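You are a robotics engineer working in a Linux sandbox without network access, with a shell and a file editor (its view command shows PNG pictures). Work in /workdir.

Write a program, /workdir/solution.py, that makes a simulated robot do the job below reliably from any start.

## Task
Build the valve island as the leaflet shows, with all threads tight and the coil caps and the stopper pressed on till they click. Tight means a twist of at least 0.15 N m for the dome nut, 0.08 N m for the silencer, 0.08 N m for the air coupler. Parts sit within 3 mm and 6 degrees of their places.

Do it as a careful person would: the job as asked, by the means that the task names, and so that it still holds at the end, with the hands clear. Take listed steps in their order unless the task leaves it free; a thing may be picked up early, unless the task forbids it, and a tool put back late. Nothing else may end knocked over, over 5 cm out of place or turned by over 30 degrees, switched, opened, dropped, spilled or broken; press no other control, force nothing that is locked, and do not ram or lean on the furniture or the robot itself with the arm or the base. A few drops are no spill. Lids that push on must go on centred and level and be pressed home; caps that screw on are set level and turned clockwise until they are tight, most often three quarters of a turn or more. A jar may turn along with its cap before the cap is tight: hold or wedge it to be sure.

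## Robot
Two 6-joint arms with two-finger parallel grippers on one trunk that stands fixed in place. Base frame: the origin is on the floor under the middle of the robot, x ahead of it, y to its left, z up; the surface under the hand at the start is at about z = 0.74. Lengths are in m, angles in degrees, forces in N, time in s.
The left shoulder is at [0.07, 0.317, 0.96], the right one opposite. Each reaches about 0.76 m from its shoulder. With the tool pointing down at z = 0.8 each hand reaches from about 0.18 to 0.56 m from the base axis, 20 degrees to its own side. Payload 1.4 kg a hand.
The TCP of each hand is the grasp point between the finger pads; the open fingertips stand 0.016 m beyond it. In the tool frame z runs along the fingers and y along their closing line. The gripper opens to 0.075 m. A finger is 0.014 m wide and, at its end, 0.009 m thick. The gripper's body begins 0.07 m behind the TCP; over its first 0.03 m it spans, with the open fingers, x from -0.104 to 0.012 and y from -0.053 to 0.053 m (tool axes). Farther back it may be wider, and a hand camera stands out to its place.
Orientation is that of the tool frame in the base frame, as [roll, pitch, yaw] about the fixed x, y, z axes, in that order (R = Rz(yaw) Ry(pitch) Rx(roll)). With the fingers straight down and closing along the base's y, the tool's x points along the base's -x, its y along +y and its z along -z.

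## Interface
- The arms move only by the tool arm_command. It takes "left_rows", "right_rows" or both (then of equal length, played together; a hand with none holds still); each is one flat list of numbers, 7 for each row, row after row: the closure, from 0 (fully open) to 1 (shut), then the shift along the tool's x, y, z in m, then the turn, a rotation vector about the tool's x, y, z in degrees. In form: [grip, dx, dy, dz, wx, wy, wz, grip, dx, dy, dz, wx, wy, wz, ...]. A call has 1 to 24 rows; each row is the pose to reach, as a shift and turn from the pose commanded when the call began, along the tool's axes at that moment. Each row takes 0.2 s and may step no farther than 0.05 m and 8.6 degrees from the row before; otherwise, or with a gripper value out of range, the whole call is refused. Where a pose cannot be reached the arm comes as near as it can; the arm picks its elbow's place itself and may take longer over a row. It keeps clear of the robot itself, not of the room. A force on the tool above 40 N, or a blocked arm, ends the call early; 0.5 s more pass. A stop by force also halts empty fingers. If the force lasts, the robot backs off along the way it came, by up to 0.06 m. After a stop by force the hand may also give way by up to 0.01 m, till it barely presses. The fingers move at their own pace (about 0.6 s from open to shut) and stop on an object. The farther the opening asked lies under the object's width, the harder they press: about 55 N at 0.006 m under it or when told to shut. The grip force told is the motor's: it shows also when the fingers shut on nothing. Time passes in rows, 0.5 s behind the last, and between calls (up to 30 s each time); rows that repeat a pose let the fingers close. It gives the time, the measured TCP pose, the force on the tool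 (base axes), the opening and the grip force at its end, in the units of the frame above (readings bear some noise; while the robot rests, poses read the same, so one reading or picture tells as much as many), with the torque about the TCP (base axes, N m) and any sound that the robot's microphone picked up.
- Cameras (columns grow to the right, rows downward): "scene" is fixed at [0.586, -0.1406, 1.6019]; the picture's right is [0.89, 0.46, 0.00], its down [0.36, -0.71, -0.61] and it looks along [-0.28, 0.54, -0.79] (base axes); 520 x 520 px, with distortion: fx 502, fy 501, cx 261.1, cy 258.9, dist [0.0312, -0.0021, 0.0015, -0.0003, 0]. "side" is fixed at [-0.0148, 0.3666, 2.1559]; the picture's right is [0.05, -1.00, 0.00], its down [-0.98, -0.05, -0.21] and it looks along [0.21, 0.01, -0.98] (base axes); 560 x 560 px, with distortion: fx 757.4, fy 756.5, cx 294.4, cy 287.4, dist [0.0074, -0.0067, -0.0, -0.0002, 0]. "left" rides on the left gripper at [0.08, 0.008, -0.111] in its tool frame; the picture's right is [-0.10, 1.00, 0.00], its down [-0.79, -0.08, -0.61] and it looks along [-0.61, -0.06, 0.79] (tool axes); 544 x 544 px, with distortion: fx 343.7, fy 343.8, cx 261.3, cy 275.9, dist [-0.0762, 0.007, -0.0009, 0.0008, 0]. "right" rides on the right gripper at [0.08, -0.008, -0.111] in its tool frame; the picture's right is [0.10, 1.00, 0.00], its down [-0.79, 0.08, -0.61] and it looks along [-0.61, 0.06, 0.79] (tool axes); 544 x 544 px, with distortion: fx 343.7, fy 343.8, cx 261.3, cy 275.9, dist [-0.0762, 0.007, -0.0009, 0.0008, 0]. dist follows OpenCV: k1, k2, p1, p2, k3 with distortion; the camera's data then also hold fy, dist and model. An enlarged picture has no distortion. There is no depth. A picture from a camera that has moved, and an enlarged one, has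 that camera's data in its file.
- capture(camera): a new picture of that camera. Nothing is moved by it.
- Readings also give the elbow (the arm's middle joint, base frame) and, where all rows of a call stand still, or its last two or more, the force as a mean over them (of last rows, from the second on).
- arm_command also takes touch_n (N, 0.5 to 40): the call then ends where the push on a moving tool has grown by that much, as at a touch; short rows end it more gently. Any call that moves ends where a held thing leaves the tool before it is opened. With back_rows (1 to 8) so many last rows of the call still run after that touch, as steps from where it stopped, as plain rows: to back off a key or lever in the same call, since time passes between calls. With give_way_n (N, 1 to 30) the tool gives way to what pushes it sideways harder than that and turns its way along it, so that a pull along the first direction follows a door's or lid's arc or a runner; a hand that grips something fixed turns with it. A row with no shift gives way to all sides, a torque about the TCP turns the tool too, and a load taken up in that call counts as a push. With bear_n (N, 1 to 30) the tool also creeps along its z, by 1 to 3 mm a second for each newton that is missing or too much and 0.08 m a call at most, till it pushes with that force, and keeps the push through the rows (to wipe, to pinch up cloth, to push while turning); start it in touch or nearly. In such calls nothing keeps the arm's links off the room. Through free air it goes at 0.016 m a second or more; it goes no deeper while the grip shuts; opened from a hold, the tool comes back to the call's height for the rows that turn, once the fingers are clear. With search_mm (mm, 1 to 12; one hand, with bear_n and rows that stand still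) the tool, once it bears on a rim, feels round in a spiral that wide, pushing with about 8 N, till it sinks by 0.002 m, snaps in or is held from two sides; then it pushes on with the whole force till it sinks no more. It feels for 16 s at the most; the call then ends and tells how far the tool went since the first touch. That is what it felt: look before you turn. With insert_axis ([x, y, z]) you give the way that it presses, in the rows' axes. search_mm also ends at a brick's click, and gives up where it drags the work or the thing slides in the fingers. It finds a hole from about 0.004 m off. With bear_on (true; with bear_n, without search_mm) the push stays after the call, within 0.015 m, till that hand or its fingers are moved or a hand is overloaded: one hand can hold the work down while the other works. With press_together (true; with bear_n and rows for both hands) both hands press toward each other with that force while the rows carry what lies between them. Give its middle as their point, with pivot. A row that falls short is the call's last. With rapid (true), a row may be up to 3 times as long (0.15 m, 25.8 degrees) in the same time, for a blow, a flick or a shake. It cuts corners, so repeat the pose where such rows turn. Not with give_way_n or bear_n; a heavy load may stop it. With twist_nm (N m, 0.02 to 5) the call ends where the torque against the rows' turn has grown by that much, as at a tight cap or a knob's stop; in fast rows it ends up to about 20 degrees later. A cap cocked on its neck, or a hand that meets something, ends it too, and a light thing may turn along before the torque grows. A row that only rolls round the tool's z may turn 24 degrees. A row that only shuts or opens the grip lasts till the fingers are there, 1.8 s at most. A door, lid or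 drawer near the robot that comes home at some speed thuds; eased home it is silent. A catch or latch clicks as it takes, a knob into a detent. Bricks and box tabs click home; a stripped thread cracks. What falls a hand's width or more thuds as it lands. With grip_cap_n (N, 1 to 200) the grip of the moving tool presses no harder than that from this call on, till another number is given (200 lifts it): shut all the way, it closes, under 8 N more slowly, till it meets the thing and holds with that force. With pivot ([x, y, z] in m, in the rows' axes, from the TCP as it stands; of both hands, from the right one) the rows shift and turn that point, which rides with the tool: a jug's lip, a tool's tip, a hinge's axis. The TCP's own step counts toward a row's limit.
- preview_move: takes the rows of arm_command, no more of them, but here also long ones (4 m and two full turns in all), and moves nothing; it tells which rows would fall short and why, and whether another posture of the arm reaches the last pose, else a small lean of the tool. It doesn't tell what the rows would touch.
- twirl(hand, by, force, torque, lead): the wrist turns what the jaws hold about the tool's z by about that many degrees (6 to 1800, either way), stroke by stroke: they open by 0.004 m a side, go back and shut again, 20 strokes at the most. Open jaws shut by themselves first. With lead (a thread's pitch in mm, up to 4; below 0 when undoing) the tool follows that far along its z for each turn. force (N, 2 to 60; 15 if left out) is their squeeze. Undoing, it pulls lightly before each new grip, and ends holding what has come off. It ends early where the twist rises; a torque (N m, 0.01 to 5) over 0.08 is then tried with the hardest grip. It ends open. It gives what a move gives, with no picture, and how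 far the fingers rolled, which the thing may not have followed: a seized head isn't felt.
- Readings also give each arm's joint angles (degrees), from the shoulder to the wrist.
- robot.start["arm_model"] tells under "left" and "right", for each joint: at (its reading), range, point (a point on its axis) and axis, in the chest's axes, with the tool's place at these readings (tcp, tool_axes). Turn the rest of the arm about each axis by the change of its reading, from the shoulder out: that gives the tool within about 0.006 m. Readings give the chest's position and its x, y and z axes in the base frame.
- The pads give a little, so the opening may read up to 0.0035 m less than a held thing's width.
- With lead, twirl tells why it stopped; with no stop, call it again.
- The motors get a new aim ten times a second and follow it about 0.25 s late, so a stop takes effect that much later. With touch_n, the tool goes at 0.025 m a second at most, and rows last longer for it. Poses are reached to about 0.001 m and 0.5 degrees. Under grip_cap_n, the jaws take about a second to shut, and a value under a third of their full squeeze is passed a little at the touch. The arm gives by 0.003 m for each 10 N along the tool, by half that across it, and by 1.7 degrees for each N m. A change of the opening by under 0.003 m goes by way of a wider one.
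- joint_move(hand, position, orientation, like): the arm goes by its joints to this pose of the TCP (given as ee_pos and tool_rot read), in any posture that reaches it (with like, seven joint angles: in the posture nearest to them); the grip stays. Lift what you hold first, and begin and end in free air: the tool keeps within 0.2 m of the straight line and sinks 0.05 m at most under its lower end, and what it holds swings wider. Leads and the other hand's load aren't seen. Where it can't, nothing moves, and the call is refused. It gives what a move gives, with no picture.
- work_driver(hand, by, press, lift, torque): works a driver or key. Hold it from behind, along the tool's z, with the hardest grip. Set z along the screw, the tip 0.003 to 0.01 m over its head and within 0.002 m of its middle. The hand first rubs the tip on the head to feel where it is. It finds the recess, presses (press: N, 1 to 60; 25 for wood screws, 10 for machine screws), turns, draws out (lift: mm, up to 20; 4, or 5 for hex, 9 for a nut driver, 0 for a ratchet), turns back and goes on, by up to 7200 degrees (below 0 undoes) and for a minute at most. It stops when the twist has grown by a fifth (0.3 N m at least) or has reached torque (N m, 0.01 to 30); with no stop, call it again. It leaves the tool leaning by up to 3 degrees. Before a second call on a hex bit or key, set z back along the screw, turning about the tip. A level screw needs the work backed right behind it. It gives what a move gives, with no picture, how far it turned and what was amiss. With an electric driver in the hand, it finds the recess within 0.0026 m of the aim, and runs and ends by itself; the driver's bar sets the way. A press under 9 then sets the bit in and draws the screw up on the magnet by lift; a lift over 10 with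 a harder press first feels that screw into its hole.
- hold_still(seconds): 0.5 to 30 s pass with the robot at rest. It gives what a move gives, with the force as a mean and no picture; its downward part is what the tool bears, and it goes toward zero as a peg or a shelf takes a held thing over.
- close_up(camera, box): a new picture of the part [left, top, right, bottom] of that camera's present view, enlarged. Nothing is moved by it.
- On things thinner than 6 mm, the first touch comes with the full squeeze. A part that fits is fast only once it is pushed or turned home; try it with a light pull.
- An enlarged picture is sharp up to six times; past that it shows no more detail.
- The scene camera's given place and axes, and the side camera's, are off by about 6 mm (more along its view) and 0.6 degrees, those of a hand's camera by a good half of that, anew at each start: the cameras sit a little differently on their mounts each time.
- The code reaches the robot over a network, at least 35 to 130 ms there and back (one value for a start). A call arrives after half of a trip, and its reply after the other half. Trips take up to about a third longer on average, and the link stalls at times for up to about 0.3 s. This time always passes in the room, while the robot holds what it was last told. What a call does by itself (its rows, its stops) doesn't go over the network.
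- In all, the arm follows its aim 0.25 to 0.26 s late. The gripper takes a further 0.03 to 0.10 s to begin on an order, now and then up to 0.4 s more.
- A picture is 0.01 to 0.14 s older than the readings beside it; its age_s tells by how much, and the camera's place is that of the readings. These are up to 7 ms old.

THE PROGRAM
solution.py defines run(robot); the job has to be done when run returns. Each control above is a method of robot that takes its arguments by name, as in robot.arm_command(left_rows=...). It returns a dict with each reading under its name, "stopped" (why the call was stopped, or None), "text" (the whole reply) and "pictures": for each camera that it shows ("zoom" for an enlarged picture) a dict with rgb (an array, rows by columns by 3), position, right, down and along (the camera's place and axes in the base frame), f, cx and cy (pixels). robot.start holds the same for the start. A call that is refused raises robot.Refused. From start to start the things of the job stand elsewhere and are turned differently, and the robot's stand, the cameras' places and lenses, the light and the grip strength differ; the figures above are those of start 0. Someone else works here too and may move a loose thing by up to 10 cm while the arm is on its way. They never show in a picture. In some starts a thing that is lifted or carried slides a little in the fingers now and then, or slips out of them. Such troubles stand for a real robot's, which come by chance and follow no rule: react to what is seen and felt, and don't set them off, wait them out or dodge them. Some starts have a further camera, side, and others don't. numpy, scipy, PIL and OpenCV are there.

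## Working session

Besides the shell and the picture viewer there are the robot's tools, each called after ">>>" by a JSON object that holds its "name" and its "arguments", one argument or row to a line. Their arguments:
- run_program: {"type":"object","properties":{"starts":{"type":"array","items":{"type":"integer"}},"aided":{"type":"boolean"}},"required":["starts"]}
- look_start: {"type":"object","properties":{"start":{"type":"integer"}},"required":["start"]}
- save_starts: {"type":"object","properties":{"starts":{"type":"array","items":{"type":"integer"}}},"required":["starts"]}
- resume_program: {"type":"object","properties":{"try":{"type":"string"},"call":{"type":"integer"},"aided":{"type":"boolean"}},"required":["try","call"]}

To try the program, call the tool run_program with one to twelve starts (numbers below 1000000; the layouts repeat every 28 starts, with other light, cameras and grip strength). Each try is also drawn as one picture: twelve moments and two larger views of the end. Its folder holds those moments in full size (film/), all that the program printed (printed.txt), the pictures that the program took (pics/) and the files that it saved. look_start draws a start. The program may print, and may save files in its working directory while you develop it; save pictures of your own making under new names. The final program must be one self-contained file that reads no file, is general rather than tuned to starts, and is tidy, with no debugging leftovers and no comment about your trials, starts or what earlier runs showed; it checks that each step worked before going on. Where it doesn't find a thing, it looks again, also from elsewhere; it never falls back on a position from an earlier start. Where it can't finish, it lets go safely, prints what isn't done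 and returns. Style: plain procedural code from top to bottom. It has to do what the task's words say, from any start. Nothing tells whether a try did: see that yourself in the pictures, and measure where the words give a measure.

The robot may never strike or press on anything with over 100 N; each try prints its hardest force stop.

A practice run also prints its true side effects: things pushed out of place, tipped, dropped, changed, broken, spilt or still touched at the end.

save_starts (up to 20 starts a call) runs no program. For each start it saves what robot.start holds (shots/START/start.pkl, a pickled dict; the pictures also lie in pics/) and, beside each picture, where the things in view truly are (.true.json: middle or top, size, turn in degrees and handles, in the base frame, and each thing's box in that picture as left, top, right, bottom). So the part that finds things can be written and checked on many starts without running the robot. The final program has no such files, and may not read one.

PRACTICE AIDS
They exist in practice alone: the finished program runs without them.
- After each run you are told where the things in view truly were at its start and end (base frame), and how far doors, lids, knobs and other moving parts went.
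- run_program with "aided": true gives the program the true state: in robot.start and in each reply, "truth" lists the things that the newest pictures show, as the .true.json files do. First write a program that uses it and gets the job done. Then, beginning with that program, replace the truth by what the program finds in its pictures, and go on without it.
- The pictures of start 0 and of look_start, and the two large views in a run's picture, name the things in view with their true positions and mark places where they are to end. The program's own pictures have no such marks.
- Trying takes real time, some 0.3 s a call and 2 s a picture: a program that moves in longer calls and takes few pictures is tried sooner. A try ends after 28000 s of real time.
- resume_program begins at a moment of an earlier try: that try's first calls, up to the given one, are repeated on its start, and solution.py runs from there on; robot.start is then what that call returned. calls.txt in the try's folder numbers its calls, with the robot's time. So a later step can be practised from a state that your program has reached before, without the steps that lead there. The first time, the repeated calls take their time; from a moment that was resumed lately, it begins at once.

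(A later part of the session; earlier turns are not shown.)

```bash
cd /workdir; cat src/h_looking.py src/i_routes.py
```

```text
# ---------------------------------------------------------------- taking pictures

SCENE_ZOOM = 3


def hide_robot(cell, view, own=None):
    """Masks the platform and the arms in a view, and the gripper of the hand that took it."""
    for tile in PLATFORM_TILES:
        if apply(inverse(view.pose), tile.corners)[:, 2].min() > 0.01:
            paint(view.hidden, view, tile, np.eye(4), 1)
    for hand, arm in cell.arms.items():
        if hand == own:
            mask = paint(np.zeros_like(view.hidden), view, model(gripper(arm.width)), tool_pose(cell, hand), 1)
            view.hidden |= cv2.dilate(mask, np.ones((3, 3), np.uint8), iterations=int(view.f[0] / 170))
            continue
        centres, radii = arm_balls(hand, arm.q)
        seen = apply(inverse(view.pose), centres)
        for point, pixel, radius in zip(seen, project(view, seen), radii):
            if point[2] > 0.3 * norm(point):
                cv2.circle(view.hidden, tuple(int(n) for n in pixel), int(radius * view.f[0] / point[2]), 1, -1)


def allow_for_exposure(view, things):
    """Scales a view's table colour to the brightness of the table and the plate in it."""
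    small = cut_out(view, np.zeros(2), np.array(view.hidden.shape, float), 0.2)
    known, shade = paint_things(small, things), shades(small.rgb, view.table)
    plate = known == STUFFS["alu"]
    grey = (small.hidden == 0) & (abs(shade[..., 1:]) < 0.7).all(-1) & ((known == 0) | plate) & (shade[..., 0] > -0.7)
    if grey.sum() > 500:
        view.table = view.table * np.exp(np.percentile((shade[..., 0] - 0.25 * plate)[grey], 65))


def bench_colour(cell, view):
    """The table's colour in a view, from the places round the manifold, or None."""
    places = table_places(cell.bench, (-0.4, 0.4), (-0.09, 0.25), 0.01)
    return table_colour(view, places[gap_to(obstacles(cell, cell.things[1:]), places) > 0.02])


def shoot(cell, hand, middle=None, radius=0.0):
    """A picture from a hand's camera: its whole view, or an enlarged one of a ball."""
    lens = cell.lenses[hand]
    if middle is None:
        view = view_of(cell.robot.capture(camera=hand)["pictures"][hand])
    else:
        size = len(lens.rgb)
        seen = apply(inverse(camera_pose(cell, hand)), middle)
        half = np.clip(radius * lens.f[0] * norm(seen) / max(seen[2], 0.02) ** 2, size / 12, size / 2)
        centre = np.clip(project(lens, seen), half, size - half)
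        view = view_of(cell.robot.close_up(camera=hand, box=[*map(float, centre - half), *map(float, centre + half)])["pictures"]["zoom"])
    view.pose, view.hand = camera_pose(cell, hand), hand
    hide_robot(cell, view, hand)
    colour = bench_colour(cell, view) if middle is None else None
    lens.tables += [] if colour is None else [colour]
    colours = np.array(lens.tables or cell.lenses["scene"].tables)
    view.table = np.median(colours / colours.mean(1)[:, None], 0) * np.median(colours.mean(1))
    if colour is not None:
        view.table *= np.clip(colour.mean() / view.table.mean(), 0.7, 1.4)
    else:
        allow_for_exposure(view, cell.things)
    return view


def piece_together(lens, tiles):
    """Joins enlarged pictures; each has its own exposure, and is matched to the others where they overlap."""
    size = (SCENE_ZOOM * len(lens.rgb),) * 2
    f, c = lens.f[[0, 0]] * SCENE_ZOOM, lens.c * SCENE_ZOOM
    rgb, filled = np.zeros((*size, 3), np.float16), np.zeros(size, bool)
    gain = 1.0
    for tile in sorted(tiles, key=lambda tile: norm(tile.c - len(tile.rgb) / 2)):
        warp = np.c_[np.diag(f / tile.f), c - f / tile.f * tile.c]
        colours = cv2.warpAffine(tile.rgb, warp, size)
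        inside = cv2.warpAffine(np.pad(np.ones(np.array(tile.hidden.shape) - 4, np.uint8), 2), warp, size, flags=cv2.INTER_NEAREST) > 0
        shared = inside & filled & (colours[..., 1] > 40) & (colours[..., 1] < 225)
        if shared.sum() > 200:
            gain = np.median(rgb[shared, 1].astype(np.float32) / colours[shared, 1])
        rgb[inside & ~filled] = colours[inside & ~filled] * gain
        filled |= inside
    return Record(pose=lens.pose, rgb=np.minimum(rgb + 0.5, 255).astype(np.uint8), hidden=(~filled).astype(np.uint8),
                  f=f, c=c, dist=np.zeros(5), hand=None)


def scene_view(cell, places):
    """One large picture from the scene camera, pieced together from enlarged ones that show the places."""
    lens = cell.lenses["scene"]
    size = len(lens.rgb)
    side = size / SCENE_ZOOM + 5
    pixels = pixels_of(lens, places)
    pixels = pixels[in_sight(lens, pixels)]
    steps = lambda span: np.linspace(span.min(), max(span.max() - side, span.min()), int(np.ptp(span) / (side - 5)) + 1)
    tiles = []
    for top in steps(pixels[:, 1]):
        span = pixels[(pixels[:, 1] >= top) & (pixels[:, 1] <= top + side), 0]
        for left in steps(span) if len(span) else ():
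            corner = np.minimum([left, top], size - side)
            reply = cell.robot.close_up(camera="scene", box=[*map(float, corner), *map(float, corner + side)])
            tiles.append(view_of(reply["pictures"]["zoom"]))
    view = piece_together(lens, tiles)
    hide_robot(cell, view)
    view.table = bench_colour(cell, view)
    lens.tables.append(view.table)
    return view


def table_places(T, xs, ys, step=0.02):
    """A grid of points on the table, in the frame T."""
    grid = np.stack(np.meshgrid(np.arange(xs[0], xs[1] + MM, step), np.arange(ys[0], ys[1] + MM, step), [0]), -1)
    return apply(T, grid.reshape(-1, 3))


# ---------------------------------------------------------------- measuring

def likely_poses(shape, T, doubt):
    """Poses strewn along those main axes of a pose's doubt that are too wide for one fit to edges."""
    size = np.repeat([1, min(shape.radius, 0.05)], 3)
    spreads, axes = np.linalg.eigh(doubt * np.outer(size, size))
    return [T @ shift(k * np.sqrt(spread) * axis / size) for spread, axis in zip(spreads, axes.T)
            if spread > (1.5 * MM) ** 2 for k in (-1.6, -0.8, 0.8, 1.6)]


def colour_guess(view, shape, T, others, shifts, turns):
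    """The pose near T whose colours fit best; shifts and turns (about the base axes) tell how far off T may be."""
    reach = 3 * shifts + 1.5 * turns.max() * min(shape.radius, 0.05)
    patch = evidence_near(view, shape, apply(T, shape.middle), reach, others)
    step = max(3 * MM / shape.radius, 2 * DEG)
    n = int(2.5 * turns[2] / step) if shape.symmetry != ROUND else 0
    starts = [spun(T, k * step, apply(T, shape.middle)) for k in range(-n, n + 1)]
    return match(patch, shape, starts, reach, [min(shifts, 0.01), *np.minimum(turns, [0.15, 0.15, step])], 40)[1]


def measure(cell, view, shape, place, others=(), least=0.4, count=None):
    """Finds a model in a hand's picture near the pose place(x), and corrects the filter by it.

    Gives the edge fit, or None where its quality is under least. With count, only so many solids are sought.
    """
    def seen(x):
        return inverse(camera_pose(cell, view.hand, x)) @ place(x)

    def fit_from(start, error):
        scale = 6 / (error * per_metre)
        start = to_camera @ start
        if scale < 0.8 and not count:
            small = cut_out(view, np.zeros(2), np.array(view.hidden.shape, float), scale)
            start = getattr(fit_edges(small, start, shape.solids, bodies, prior, expected, 6), "pose", start)
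        return fit_edges(view, start, shape.solids, bodies, prior, expected, np.clip(error * per_metre, 2, 7), count)

    view.pose = camera_pose(cell, view.hand)
    to_camera = inverse(view.pose)
    T, expected, doubt = place(cell.x), seen(cell.x), doubt_of(cell, seen)
    prior, per_metre = np.linalg.inv(doubt), view.f[0] / max(norm(apply(expected, shape.middle)), 0.14)
    bodies = [(to_camera @ t.pose, MODELS[t.kind].solids) for t in others if in_front(view, t)]
    shifts = np.sqrt(np.diag(doubt)[:3].max())
    turns = np.sqrt(np.diag(T[:3, :3] @ doubt[3:, 3:] @ T[:3, :3].T))
    error = shifts + 0.5 * turns.max() * min(shape.radius, 0.05)
    fits = [fit_from(T, min(error, 2 * MM + 0.01 * shape.radius))]
    if count and error > 1.5 * MM:
        fits += [fit_from(moved(T, view.pose[:3, :2] @ step * 1.3 * shifts), error) for step in itertools.product(range(-2, 3), repeat=2)]
    elif error > 2.5 * MM:
        fits.append(fit_from(colour_guess(view, shape, T, others, shifts, turns), 0.6 * MM + 0.015 * shape.radius))
        if max(fit.quality if fit else 0 for fit in fits) < least + 0.2:
            fits += [fit_from(start, 1.5 * MM) for start in likely_poses(shape, T, doubt)]
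    fit = max(filter(None, fits), key=lambda fit: fit.quality, default=None)
    if fit is None or fit.quality < least or learn_fit(cell, seen, fit, 45) > 45:
        return None
    view.pose = camera_pose(cell, view.hand)
    refresh(cell)
    return fit


def in_front(view, thing):
    """Whether a thing may show in a view."""
    seen, radius = apply(inverse(view.pose), middle_of(thing)), MODELS[thing.kind].radius
    border = 1.5 * radius * view.f[0] / max(seen[2], 0.01)
    pixel = project(view, seen)
    return thing.kind != "leaflet" and seen[2] > -radius and (pixel > -border).all() and (pixel < len(view.rgb) + border).all()


def refresh(cell):
    """Puts the manifold, and all that is mounted on it, where the filter has it."""
    for thing in cell.things:
        if thing.seat is not None:
            thing.pose = manifold_pose(cell) @ thing.seat


def remodel(cell):
    """Joins the manifold and the parts that sit square on it into one model."""
    cell.work = model([placed(solid, t.seat) for t in cell.things if t.seat is not None and t.kind not in THREADED
                       for solid in MODELS[t.kind].solids], sign=["blue"])
    refresh(cell)


def measure_manifold(cell, view):
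    """Finds the manifold, with all that sits square on it, in a hand's picture."""
    others = [t for t in cell.things if t.seat is None or t.kind in THREADED]
    return measure(cell, view, cell.work, lambda x: manifold_pose(cell, x), others, 0.5)


def find_work(cell, view):
    """Measures the manifold, allowing for ever larger shifts if it isn't where it was."""
    for doubt in (0, 3 * MM, 12 * MM):
        loosen_manifold(cell, doubt)
        if measure_manifold(cell, view):
            return
    raise RuntimeError("the manifold is not where it was")


def measure_fingers(cell, hand):
    """Shows the filter where the fingertips stand in the hand's picture."""
    width = cell.arms[hand].width
    view = shoot(cell, hand, apply(tool_pose(cell, hand), np.array([0, 0, 8 * MM])), width / 2 + 0.018)
    view.hidden[:] = 0
    return measure(cell, view, model(gripper(width)), lambda x: tool_pose(cell, hand, x), count=2)


# ---------------------------------------------------------------- keeping clear of things

FIXED_COLUMNS = np.array([[0.0415, 0, 1, 0, 0.1265, 0.434, 0, 0.868, 0.795], [-0.04, 0, 1, 0, 0, 0, 0.05, 2.5, 0]])
FOLDED = np.array([0, -5, 102, 72, 0, 0]) * DEG
PARKED = 95 * DEG


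def hand_balls(opening):
    """Balls (x, y, z, radius) in the tool frame that hold the fingers, the gripper's body, the camera and the wrist."""
    balls = []
    for z in (16, 12.5, 9, 5, 1, -3, -8, -13, -19, -26, -34, -44, -58):
        heel, thick = np.interp(z, [-44, 16], [-95, -7]), np.interp(z, [-44, -2, 16], [21, 9, 5])
        balls += [(x, side * (opening / 2 / MM + y), z, 0.05 * (16 - z))
                  for x in np.linspace(heel, 7, 4) for y in (0.2 * thick, thick) for side in (-1, 1)]
    balls += [(x, y, -76, 12) for x in np.linspace(-98, 6, 6) for y in np.linspace(-47, 47, 6)]
    balls += [(x, y, -130, 21) for x in (72, 88) for y in (-10, 10)] + [(x, 0, -150, 16) for x in (20, 45)]
    balls += [(-44, 0, z, 52) for z in (-125, -170, -215)]
    return np.array(balls) * MM


def arm_balls(hand, q):
    """Middles and radii of coarse balls that hold a whole arm."""
    T, _, (base, lift, elbow, wrist, _, _) = linkage(hand, q)
    k = np.linspace(0, 1, 7)[:, None]
    hand_points = apply(T, np.array([[-44, 0, -170], [-44, 0, -120], [-44, 25, -70], [-44, -25, -70], [-15, 25, -20], [-15, -25, -20], [70, 0, -135]]) * MM)
    return (np.vstack([base - 0.06 * UP, lift + (elbow - lift) * k, elbow + (wrist - elbow) * k, hand_points]),
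            np.r_[np.full(15, 0.055), 0.06, 0.06, 0.065, 0.065, 0.04, 0.04, 0.035])


def obstacles(cell, without=()):
    return np.vstack([FIXED_COLUMNS] + [columns_of(t) for t in cell.things if all(t is not other for other in without)])


def clearance(columns, poses, balls):
    """The narrowest gap between the balls and the columns at each tool pose; gaps over 3 cm are not told apart."""
    gaps = np.full(len(poses), 0.03)
    for first in range(0, len(poses), 64):
        some = poses[first:first + 64]
        points = (balls[:, :3] @ some[:, :3, :3].transpose(0, 2, 1) + some[:, None, :3, 3]).astype(np.float32)
        low = points[..., 2] - balls[:, 3]
        x, y = points[..., 0], points[..., 1]
        for column in columns:
            reach = norm(column[4:6]) + column[6] + 0.03 + balls[:, 3]
            i, j = np.nonzero((low < column[7] + 0.03) & (abs(x - column[0]) < reach) & (abs(y - column[1]) < reach))
            if len(i):
                np.minimum.at(gaps, first + i, gap_to(column[None], points[i, j]) - balls[j, 3])
    return gaps


def above_table(poses, balls):
    return (poses[:, 2, :3] @ balls[:, :3].T - balls[:, 3]).min(1) + poses[:, 2, 3] - TABLE


def room_in_joints(q):
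    """How far postures are from the nearest joint limit."""
    return np.minimum(q - LOWEST, HIGHEST - q).min(-1)


def gap_to_itself(hand, postures):
    """How much more room the hand has, at each posture, from the platform, the shoulder and the upper arm than the robot insists on."""
    balls = hand_balls(0.04)
    balls = balls[balls[:, 0] < 0.06]
    gaps = np.ones(len(postures))
    for k, q in enumerate(postures):
        T, _, (base, lift, elbow, *_) = linkage(hand, q)
        if min(T[0, 3], T[0, 3] - 0.2 * T[0, 2]) < 0.33:
            points, own = apply(T, balls[:, :3]), np.vstack([np.linspace(base - 0.1 * UP, base, 4), np.linspace(lift, elbow, 8)])
            to_arm = (norm(points[:, None] - own) - np.repeat([0.085, 0.073], [4, 8])).min(1)
            gaps[k] = (np.minimum(gap_to(FIXED_COLUMNS, points) - 2 * MM, to_arm) - balls[:, 3]).min()
    return gaps


def gaps_along(cell, hand, postures, columns):
    """The narrowest gap of the hand, its load and the forearm at each of some postures."""
    arm = cell.arms[hand]
    balls = np.vstack([hand_balls(max(arm.width, arm.opening)), np.c_[arm.load, np.zeros(len(arm.load))]])
    poses = np.array([tool_pose(cell, hand, q=q) for q in postures])
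    gaps = np.minimum(clearance(columns, poses, balls), above_table(poses, balls))
    forearms = np.array([arm_balls(hand, q)[0][8:15] for q in postures])
    gaps = np.minimum(gaps, gap_to(columns[columns[:, 7] > 0.85], forearms).min(1) - 0.055)
    return np.minimum(gaps, 3 * gap_to_itself(hand, postures))


def raised(cell, hand, q, height):
    """The posture with the tool lifted to a height, and drawn in as far as that needs."""
    T = tool_pose(cell, hand, q=q)
    inward = (shoulder(hand) - T[:3, 3]) * [1, 1, 0]
    trials = joints_for(cell, hand, np.array([moved(T, UP * max(height - T[2, 3], 0) + inward * k) for k in np.arange(0, 0.4, 0.02)]))
    trials[:, 3:] = np.clip(trials[:, 3:], LOWEST[3:] + [0.1, 0.1, 0.01], HIGHEST[3:] - [0.1, 0.1, 0.01])
    good = np.flatnonzero((room_in_joints(trials) > 0) & (trials[:, 2] > STRETCHED + 5 * DEG))
    return trials[good[0]] if len(good) else q


def route(cell, hand, goal, without=()):
    """Joint readings, row by row, on a short way to a posture that keeps clear of things."""
    arm, columns = cell.arms[hand], obstacles(cell, without)
    wanted = 0.022 if arm.calibrated else 0.03
    ends = gaps_along(cell, hand, [arm.q, goal], columns) - 3 * MM
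    lifts = [[raised(cell, hand, q, height) for q in (arm.q, goal)] for height in (0.83, 0.87, 0.92, 0.98)]
    folded = [FOLDED + q * [1, 0, 0, 0, 0, 1] for q in (arm.q, goal)]
    choices = [[], *lifts[:3], [lifts[1][0], (folded[0] + folded[1]) / 2, lifts[1][1]], lifts[3],
               [lifts[2][0], *folded, lifts[2][1]], [lifts[3][0], *folded, lifts[3][1]]]
    best, widest = None, -np.inf
    for stops in choices:
        stops = [arm.q, *stops, goal]
        rows = [q for a, b in zip(stops, stops[1:]) if norm(b - a) > 0.1 * DEG for q in swing(hand, a, b)] or [goal]
        fine = np.array([a + (b - a) * k for a, b in zip([arm.q] + rows, rows) for k in (0.5, 1)])
        places = np.array([forward(hand, q)[:3, 3] for q in [arm.q, *fine]])
        leeway = np.minimum(ends[0] + 0.3 * norm((places[1:] - places[0])[:, :2]), ends[1] + 0.3 * norm((places[1:] - places[-1])[:, :2]))
        margin = (gaps_along(cell, hand, fine, columns) - np.minimum(leeway, wanted)).min()
        if margin > widest:
            best, widest = rows, margin
        if margin >= -1e-6:
            break
    return best


def park(cell, hand):
    """Folds an arm away to its own side."""
    goal = FOLDED + [SIDE[hand] * PARKED, 0, 0, 0, 0, 0]
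    if abs(cell.arms[hand].q - goal).max() > 8 * DEG:
        drive(cell, hand, [row(q) for q in route(cell, hand, goal)])


def travel(cell, hand, goal, opening=None, without=(), ending=()):
    """Takes an arm to a posture and on through some more, after moving the other arm out of the way.

    Before it stretches out, the arm stops once, so that its aim is known well enough not to overreach.
    """
    park(cell, "left" if hand == "right" else "right")
    postures = route(cell, hand, goal, without)
    stop = max((k for k, q in enumerate(postures) if q[2] > STRETCHED + 5 * DEG), default=0)
    if stop and goal[2] < STRETCHED - 5 * DEG:
        drive(cell, hand, [row(q, opening) for q in postures[:stop + 1] + [postures[stop]]])
        postures = postures[stop + 1:]
    *postures, before, last = [cell.arms[hand].q, *postures]
    postures = [*postures, before, *[before + (last - before) * k for k in (0.55, 0.85, 1)], *ending][1:]
    drive(cell, hand, [row(q, opening) for q in postures + postures[-1:]])
    if norm(cell.arms[hand].force) > FREE_AIR_FORCE:
        raise trouble(cell.arms[hand], f"the {hand} hand does not come to rest in free air")


def viewpoints(cell, hand, target, distances, count, random):
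    """Safe postures from which a hand's camera sees a point above its fingers, each with the direction of the view."""
    arm = cell.arms[hand]
    heading = np.arctan2(*(target - shoulder(hand))[1::-1])
    to_tool = inverse(camera_in_tool(cell, hand))
    poses = []
    for _ in range(count):
        R = turn(2, heading + random.uniform(-1.9, 1.9)) @ turn(1, random.uniform(-0.6, 0.5)) @ turn(0, random.uniform(-0.4, 0.4)) @ FINGERS_DOWN
        ray = np.array([random.uniform(-0.15, 0.15), random.uniform(-0.36, -0.2), 1])
        sight = apply(inverse(to_tool), ray / norm(ray) * random.uniform(*distances))
        poses.append(pose(R, target - R @ sight))
    poses = np.array(poses)
    q = joints_for(cell, hand, poses)
    rays = target - (poses @ inverse(to_tool))[:, :3, 3]
    rays /= norm(rays)[:, None]
    balls = np.vstack([hand_balls(FULL_OPENING), np.c_[arm.load, np.zeros(len(arm.load))]]) + [0, 0, 0, 0 if arm.calibrated else 0.03]
    good = (room_in_joints(q) > 8 * DEG) & (rays[:, 2] < -0.62) & (above_table(poses, balls) > 0.04)
    good[good] = clearance(obstacles(cell), poses[good], balls) > 0.025
    good &= (q[:, 1] > -15 * DEG) & (q[:, 0] * SIDE[hand] > -70 * DEG) & (q[:, 2] > STRETCHED - 5 * DEG)
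    good[good] = gap_to_itself(hand, q[good]) > 0.01
    return q[good], rays[good]


# ---------------------------------------------------------------- getting to know the place

def calibrate(cell, hand):
    """Looks at the manifold from several postures and at the fingertips, till the arm's errors are known."""
    arm, random = cell.arms[hand], np.random.default_rng(1)
    visited, found = [], 0
    for attempt in range(9):
        target = apply(manifold_pose(cell), np.array([0, 0, PLATE * MM]))
        q, rays = viewpoints(cell, hand, target, (0.2, 0.32) if found else (0.3, 0.36), 1500, random)
        if not len(q):
            continue
        if found:
            novelty = np.min([norm((q - other) * [1.5, 1, 1, 1, 1, 0.5]) for other in visited], 0)
            goal = q[(novelty - 0.15 * norm(q - arm.q)).argmax()]
        else:
            goal = q[(rays[:, 2] + 0.2 * norm(q[:, 4:]) + 0.3 * attempt * random.random(len(q))).argmin()]
        travel(cell, hand, goal, 0.075 if attempt % 2 else 0.06)
        visited.append(goal)
        if attempt < 3:
            measure_fingers(cell, hand)
        found += measure_manifold(cell, shoot(cell, hand)) is not None
        arm.calibrated = found >= 3
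        if found == 6:
            return True
    return arm.calibrated


def spot_manifold(cell):
    """Seeks the manifold with the scene camera, then with the hands' cameras; gives the scene's view and its pose in that."""
    for attempt, y in enumerate((0.1, -0.15, 0.35) * 2):
        cell.bench = pose(turn(2, -np.pi / 2), [0.55, y, TABLE])
        if attempt < 3:
            view = scene = scene_view(cell, table_places(pose(p=TABLE * UP), (0.12, 0.9), (-0.75, 0.9)))
        else:
            view = look_at(cell, np.array([0.42, y, TABLE]), (0.42, 0.5))
        work = view and find_manifold(view, cell.work, np.array([0.4, 0.1, TABLE]), 0.42, (3 if view.hand else 0.5) * DEG)
        if work:
            set_manifold(cell, work.pose, (25 if view.hand else 7) * MM)
            cell.things, seen = [work], inverse(scene.pose) @ work.pose
            refresh(cell)
            return scene, None if view.hand else seen
    raise RuntimeError("the manifold is not to be found")


def get_bearings(cell):
    """Finds the manifold and the leaflet, and calibrates both arms and the scene camera."""
    for hand in SIDE:
        park(cell, hand)
    view, seen = spot_manifold(cell)

    def place_bench():
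        work = cell.things[0]
        if seen is not None:
            view.pose = cell.lenses["scene"].pose = work.pose @ inverse(seen)
        cell.bench = bench_of(work.pose)
        view.table = bench_colour(cell, view)
        cell.things = [work, find_leaflet(view, [work])]

    place_bench()
    for hand in sorted(SIDE, key=lambda hand: SIDE[hand] * cell.bench[1, 3]):
        calibrate(cell, hand)
    if not working_hands(cell):
        raise RuntimeError("neither hand's camera finds the manifold")
    learn(cell, lambda x, now=cell.x[MANIFOLD].copy(): x[MANIFOLD] - now, np.eye(3) / (0.05 * MM) ** 2)
    place_bench()


def shortfall(cell, kind):
    """How many things of a kind are yet to be found."""
    return WANTED.get(kind, 1) - sum(thing.kind == kind for thing in cell.things)


def take_stock(cell, view):
    """Drops the loose things that a view should show and does not, or that were in doubt, and adds those that it shows anew.

    A clear find is added even to a full count while one of its kind is out of sight, for that one may have been moved.
    """
    unseen = []
    for thing in [t for t in cell.things if t.seat is None and t.kind != "leaflet"]:
        rating = rate(view, thing, others_than(cell, thing), 4 * MM)[0] if in_front(view, thing) else None
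        if rating is None or rating.seen <= 0.55:
            unseen.append(thing.kind)
        elif thing.edges < 0.48 or not convincing(rating, thing.edges) if thing.kind in WANTED else rating.fit < 0.45:
            cell.things = others_than(cell, thing)
    for thing in discover(view, cell.things, cell.bench):
        if shortfall(cell, thing.kind) > 0 or thing.kind in unseen and thing.edges > 0.6 and thing.rating.seen > 0.8:
            cell.things.append(thing)


def survey(cell):
    """Folds both arms away and finds the loose things anew with the scene camera; gives its view."""
    for hand in SIDE:
        park(cell, hand)
    view = scene_view(cell, table_places(cell.bench, (-0.62, 0.62), (-0.2, 0.42)))
    take_stock(cell, view)
    return view


def in_plain_view(cell, view, places):
    """Whether a view would show a small part at each of some places on the table."""
    pixels = pixels_of(view, places + 8 * MM * UP)
    covered = sample((paint_things(view, cell.things) | view.hidden).astype(np.float32), pixels[None])[0] > 0
    near = norm(places - view.pose[:3, 3]) < view.f[0] / 850
    return in_sight(view, pixels, 20) & ~covered & near & ((places - view.pose[:3, 3]) @ view.pose[:3, 2] > 0)


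def look_at(cell, target, distances):
    """Takes a hand to where its camera looks steeply down on a point, and gives its picture, or None."""
    for hand in [cell.holder] if cell.holder else sorted(working_hands(cell) or SIDE, key=lambda hand: norm(target - shoulder(hand))):
        q, rays = viewpoints(cell, hand, target, distances, 600, cell.random)
        if len(q):
            best = (rays[:, 2] + 0.1 * norm(q - cell.arms[hand].q) + 0.15 * cell.random.random(len(q))).argmin()
            travel(cell, hand, q[best], None if cell.holder else FULL_OPENING)
            return shoot(cell, hand)
    return None


def regain_manifold(cell):
    """Seeks the manifold round the place where it was lost, with the hands' cameras and the scene's in turn."""
    last = manifold_pose(cell)
    for attempt in range(6):
        if attempt % 3 == 2:
            view = scene_view(cell, table_places(last, (-0.26, 0.26), (-0.18, 0.18)))
        else:
            view = look_at(cell, last[:3, 3], (0.3, 0.4))
        work = view and find_manifold(view, cell.work, last[:3, 3], 0.14, 0.5 * DEG)
        if work:
            set_manifold(cell, work.pose, 6 * MM)
            refresh(cell)
            if not view.hand or measure_manifold(cell, view):
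                return
    loosen_manifold(cell, 12 * MM)
    raise RuntimeError("the manifold is not to be found")


def hints(cell, view):
    """Places where a view shows the colours of missing things that it could not make out, and those of doubtful things."""
    codes = colour_codes(cv2.blur(view.rgb, (3, 3)), view.table)
    stuffs = {stuff for kind in itertools.chain(*SEARCH_ORDER) if shortfall(cell, kind) > 0 for stuff in MODELS[kind].sign}
    places = [on_level(view, pixel, TABLE + 0.01)[0] for stuff in sorted(stuffs) for pixel in blobs(view, codes, stuff, cell.things, cell.bench)]
    doubted = [t for t in cell.things if t.kind in WANTED and t.seat is None and t.edges < 0.55]
    return places + [middle_of(thing) for thing in filter(None, doubted + [cell.handled])]


def search(cell, view, enough, looks):
    """Looks over the table with the hands' cameras, first where a scene view is blind or in doubt, till enough() holds."""
    places = table_places(cell.bench, (-0.54, 0.54), (-0.14, 0.32))
    x, y, _ = apply(inverse(cell.bench), places).T
    need = np.exp(-np.maximum(abs(x) - 0.36, 0) / 0.08 - np.maximum(abs(y - 0.08) - 0.15, 0) / 0.06)
    need *= np.where(in_plain_view(cell, view, places) | (gap_to(obstacles(cell)[1:], places) < 0), 1, 4)
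    need += np.max([np.zeros(len(places))] + [14 * np.exp(-norm((places - hint)[:, :2]) / 0.04) for hint in hints(cell, view)], 0)
    near = norm(places[:, None] - places) < 0.09
    for attempt in range(looks):
        if enough():
            return
        k = (near @ need).argmax()
        view = look_at(cell, places[k], (0.22, 0.3))
        need[near[k]] *= 0.4
        if view is not None:
            take_stock(cell, view)
            need[in_plain_view(cell, view, places)] *= 0.25


def take_inventory(cell):
    """Finds all things; the table is sure to reach as far as they are spread."""
    search(cell, survey(cell), lambda: all(shortfall(cell, kind) <= 0 for kind in itertools.chain(*SEARCH_ORDER)), 8)
    corners = [apply(t.pose, MODELS[t.kind].corners)[:, :2] for t in cell.things if t.kind not in ("leaflet", "driver")]
    cell.ground = ConvexHull(np.vstack(corners)).equations


def new_cell(robot):
    start = robot.start
    lenses = {name: view_of(start["pictures"][name]) for name in ("scene", "left", "right")}
    for lens in lenses.values():
        lens.tables = []
    size = PART.stop
    cell = Record(robot=robot, arms={hand: new_arm(hand, start) for hand in SIDE}, lenses=lenses, clock=0.0, sounds="",
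                  things=[], work=MODELS["manifold"], tried=[], handled=None, random=np.random.default_rng(0),
                  x=np.zeros(size), P=np.zeros((size, size)), manifold_start=np.eye(4), part_start=np.eye(4), holder=None)
    for where in ARM_STATE.values():
        cell.x[where], cell.P[where, where] = ARM_USUAL, np.diag(ARM_DOUBT) ** 2
    return cell
```

```bash
cd /workdir; python dev/sm.py 032; ls runs/032_start76 runs/032_start76/m
```

```text
032_start56 t=973/3230/654  open119 gas(e3) gas(e2) gas(r13 !123 the fingers missed the gasket<fetch,take> s r12 e2) val val(e2) val(r6) bar nut(15x2306) | push s s.. !446 no grasp is open on a nut<> s !456 no grasp is open on a nut<> s !465 no grasp is open on a nut<> s !474 no grasp is open on a nut<> s !483 no grasp is open on a nut<> s !492 no grasp is open on a nut<> s !501 no grasp is open on a nut<> s !510 no grasp is open on a nut<> s !519 no grasp is open on a nut<> s !528 no grasp is open on a nut<> s !537 no grasp is open on a nut<> s !546 no grasp is open on a nut<> s !555 no grasp is open on a nut<>
032_start58 t=3719/6902/1070  open174 gas gas gas(s s..) val val(r4) val(r6 e2) bar nut(!505 the fingers missed the nut<screw_in,grip_seated> s 19x2352) nut(r10 s 15x1938) coi(r5 !701 the coil is not in the fingers as it was<fetch,put_aside> !705 the coil is not in the fingers as it was<free_hands,put_aside> s r10 !729 the fingers are held up on their way down<fetch,take> s..) coi(r5) coi(r10) cap cap cap sil(!916 the manifold is not where it was<enter,look_at_seat> s e3 !1022 the fingers are held up on their way down<screw_in,grip_seated> s 28x1060) sil(s s 9x1081) cou(20x1079) sto 
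032_start66 t=2326/6992/3113  open124 gas(!68 stopped in row 13 (left hand): the held thing <arrive,travel> !70 the gasket is not in the fingers as it was<free_hands,put_aside> s !95 the gasket has slid too far in the fingers<fetch> s e2) gas(s !154 stopped in row 7 (right hand): the held thing <arrive,travel> !158 the gasket is not in the fingers as it was<free_hands,put_aside> s..) | push s s.. !427 stopped in row 7 (left hand): the held thing l<sweep,travel> !427 stopped in row 7 (left hand): the held thing l<sweep,travel> s.. r23 s r24 s r23 s r21 r21 !641 a pose was out of reach<arrive,travel> s s r28 s
032_start68 t=3001/5234/672  open101 gas(e3) gas gas(r10 s s r12 s s r15 s s r17) val val(r5) val(r6) bar(r8 !306 stopped in row 4 (right hand): the held thing <take,glide> s e2) nut(16x2317) nut(16x2140) coi coi(r5) coi(r11 !715 stopped in row 7 (right hand): the force on th<reach_grip,close_in> s r15) cap cap cap sil(!926 the fingers are held up on their way down<screw_in,grip_seated> s 13x1084) sil(r6 9x1076) cou(!1072 stopped in row 4 (right hand): the held thing <take,glide> s 12x1080) sto 
032_start70 t=1492/3588/711  open92 gas gas gas val(e2) val val(r9 !193 stopped in row 8 (left hand): the held thing l<arrive,travel> s..) bar(s s..) nut(r12 s 26x2311) | push !640 no grasp is open on a nut<> s !648 no grasp is open on a nut<> s !655 no grasp is open on a nut<> s !662 no grasp is open on a nut<> s !669 no grasp is open on a nut<> s !676 no grasp is open on a nut<> s !683 no grasp is open on a nut<> s !690 no grasp is open on a nut<> s !697 no grasp is open on a nut<> s !704 no grasp is open on a nut<> s !711 no grasp is open on a nut<> s !718 no grasp is open on a nut<> s !725 no grasp is open on a nut<>
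032_start73 t=5472/8501/1543  open94 gas gas gas(s s.. !157 the gasket has slid too far in the fingers<fetch> s s e5 !218 the manifold is not where it was<check_seat> s) val val val bar(e4 !348 the bar does not sit right<> s !421 the bar does not go onto its seat<fetch> s e6) nut(15x2312) nut(r11 s 21x2118) coi coi coi(r9) cap(s r11) cap(r9 s) cap(s s..) sil(e4 !1444 the silencer does not come tight<> s 67x1076) sil(r11 15x1084) | coupler !2106 the coupler does not come tight<> s !2476 the coupler does not come tight<>
032_start74 t=2437/4341/462  open60 gas gas(e3) gas(r17) val(r6) val(r5 e3) val(r8 e2) bar nut(e2 15x2306) nut(s e2 13x2123) coi coi coi(r5) cap(e2) cap(e2) cap sil(13x1079) sil(r37 r9 9x1083) cou(10x1081) sto(e3) 
032_start76 t=103/248/44  
032_start77 t=2801/5047/661  open97 gas gas(r11) gas(r12 e2) val val(r5) val(r9) bar(r15 !275 the fingers missed the bar<fetch,take> s r12 !308 the fingers missed the bar<fetch,take> s r13 !339 the fingers missed the bar<fetch,take> s r14 r12 !383 the fingers missed the bar<fetch,take> s r14 !414 the fingers missed the bar<fetch,take> s r15 e7) nut(e2 15x2314) nut(16x2128) coi coi(e2) coi(r6) cap cap cap sil(e2 13x1088) sil(9x1080) cou(10x1079) sto(!1309 the stopper does not go onto its seat<fetch> s) 
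032_start79 t=2457/4517/505  open98 gas gas(e4) gas val val val(r6) bar(r12) nut(e2 20x2322) nut(r9 s 22x2161) coi coi(r7) coi(r7) cap cap(e2) cap sil(14x1082) sil(r9 10x1077) cou(13x1076) sto 
032_start81 t=2511/4868/619  open124 gas gas(e3) gas val val val(r7) bar(r14) nut(20x2314) nut(r12 s e4 21x2125) coi(r6) coi coi cap(e4) cap cap | silencer !942 the fingers are held up on their way down<screw_in,grip_seated> s !978 the fingers are held up on their way down<screw_in,grip_seated> s !999 the fingers are held up on their way down<screw_in,grip_seated> s !1020 the fingers are held up on their way down<screw_in,grip_seated> s !1041 the fingers are held up on their way down<screw_in,grip_seated> s !1062 the fingers are held up on their way down<screw_in,grip_seated> s !1085 the fingers are held up on their way down<screw_in,grip_seated> s !1107 the fingers are held up on their way down<screw_in,grip_seated> s !1128 the fingers are held up on their way down<screw_in,grip_seated> s !1149 the fingers are held up on their way d
032_start82 t=1761/5019/1594  open187 gas(e4) gas(r15 s r15) gas(r19 !159 the fingers missed the gasket<fetch,take> s r20) val val(r15 !238 the valve is not in the fingers as it was<fetch,take> s r15) | valve s s.. r14 s.. r16 s r14 r14 s r14 r5 s r15 r7 s r16 s s r16 r14 r8 s r34 r14 r9 s r17 r10 s r35 r14 r10 s
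runs/032_start76:
calls.txt
drives.pkl
film
film.png
log.txt
m
pics
printed.txt
prog_used.py
solution.py
texts.txt

runs/032_start76/m:
001.pkl
001_fingers.jpg
002.pkl
002_work.jpg
003.pkl
003_work.jpg
004.pkl
004_fingers.jpg
005.pkl
005_work.jpg
006.pkl
006_fingers.jpg
007.pkl
007_work.jpg
008.pkl
008_fingers.jpg
009.pkl
009_work.jpg
010.pkl
010_work.jpg
011.pkl
011_work.jpg
012.pkl
012_work.jpg
013.pkl
013_work.jpg
014.pkl
014_work.jpg
015.pkl
015_work.jpg
```

```bash
cd /workdir; python - <<'E'
import cv2,numpy as np
d='runs/032_start76/m/'
ims=[cv2.imread(d+n) for n in ['001_fingers.jpg','002_work.jpg','004_fingers.jpg','005_work.jpg','006_fingers.jpg','007_work.jpg']]
cv2.imwrite('/tmp/a.png',np.vstack([np.hstack(ims[:3]),np.hstack(ims[3:])]))
E
```

```text
(no output)
```

View /tmp/a.png

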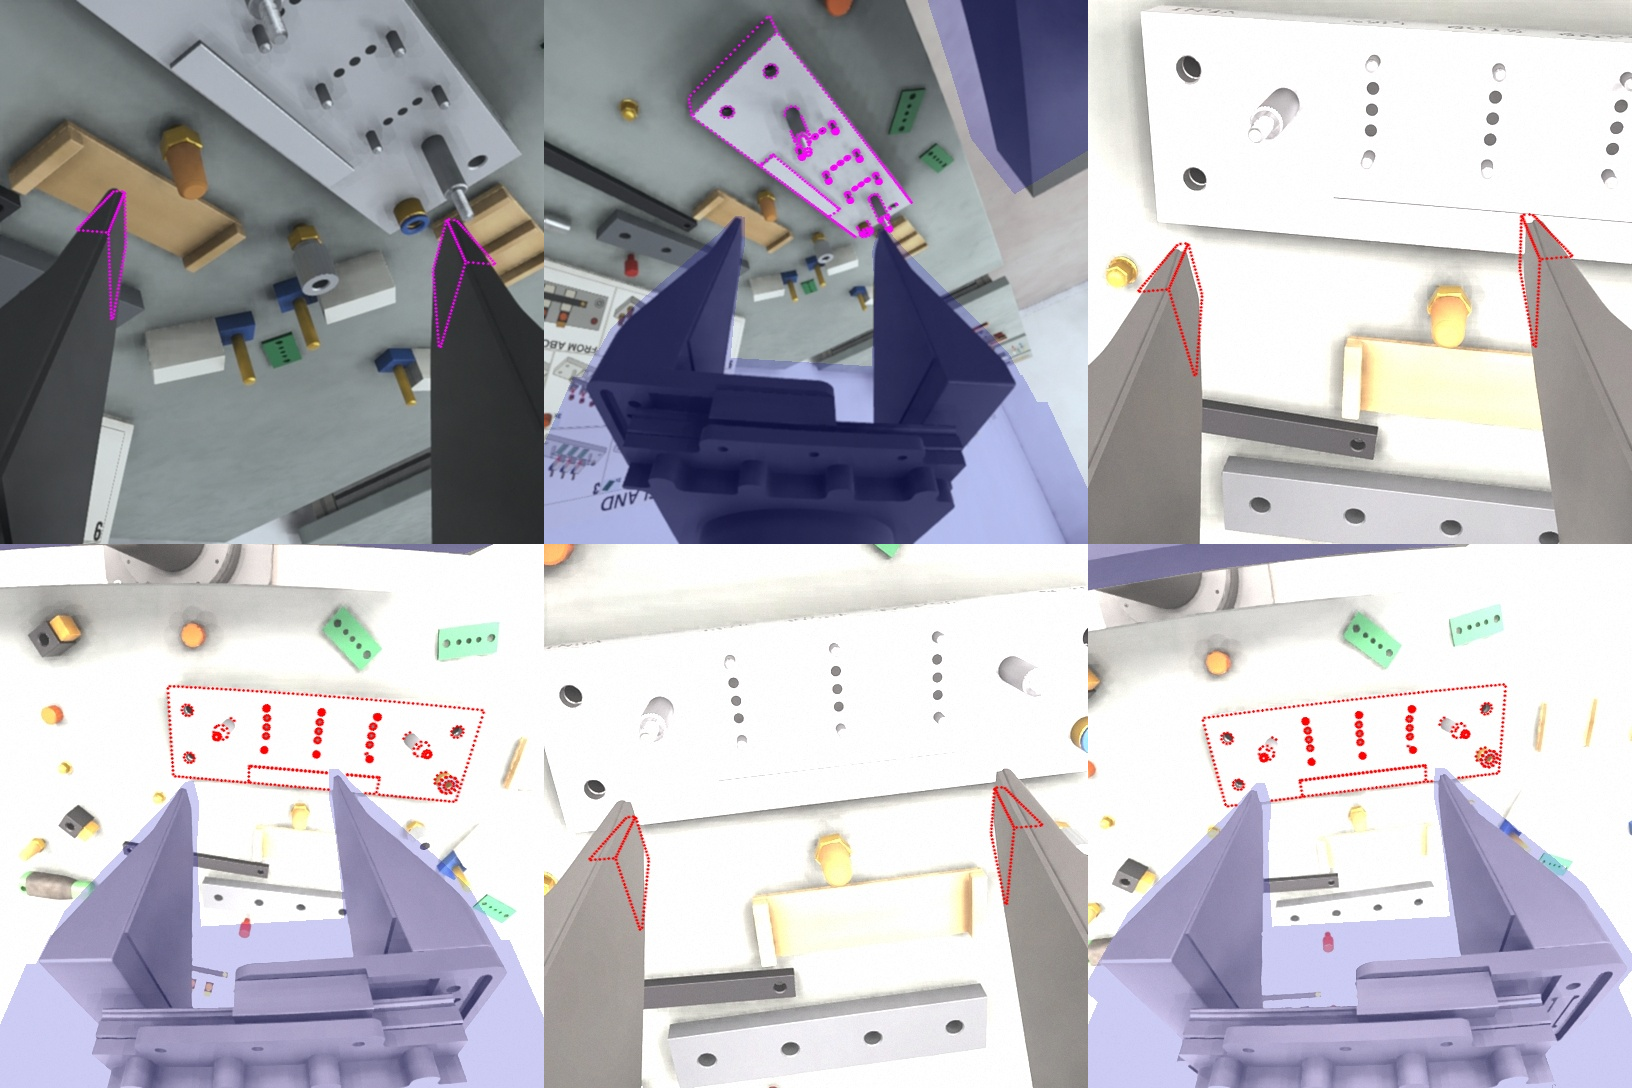

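```bash
cd /workdir; ls runs/032_start76/pics | head -40; python - <<'E'
import cv2,numpy as np,glob
d='runs/032_start76/'
fs=sorted(glob.glob(d+'pics/*left.png'))
ims=[cv2.resize(cv2.imread(f),(400,400),interpolation=cv2.INTER_AREA) for f in fs+sorted(glob.glob(d+'pics/*right.png'))][:12]
print(fs)
while len(ims)%4:ims.append(ims[0]*0)
cv2.imwrite('/tmp/a.png',np.vstack([np.hstack(ims[i:i+4]) for i in range(0,len(ims),4)]))
E
```

```text
000_left.json
000_left.png
000_right.json
000_right.png
000_scene.json
000_scene.png
000_side.json
000_side.png
004_zoom.json
004_zoom.png
005_zoom.json
005_zoom.png
006_zoom.json
006_zoom.png
007_zoom.json
007_zoom.png
008_zoom.json
008_zoom.png
009_zoom.json
009_zoom.png
010_zoom.json
010_zoom.png
011_zoom.json
011_zoom.png
015_zoom.json
015_zoom.png
016_right.json
016_right.png
020_right.json
020_right.png
026_zoom.json
026_zoom.png
027_left.json
027_left.png
030_zoom.json
030_zoom.png
031_left.json
031_left.png
034_zoom.json
034_zoom.png
['runs/032_start76/pics/000_left.png', 'runs/032_start76/pics/027_left.png', 'runs/032_start76/pics/031_left.png', 'runs/032_start76/pics/035_left.png', 'runs/032_start76/pics/038_left.png', 'runs/032_start76/pics/041_left.png', 'runs/032_start76/pics/044_left.png', 'runs/032_start76/pics/047_left.png', 'runs/032_start76/pics/050_left.png', 'runs/032_start76/pics/053_left.png']
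```

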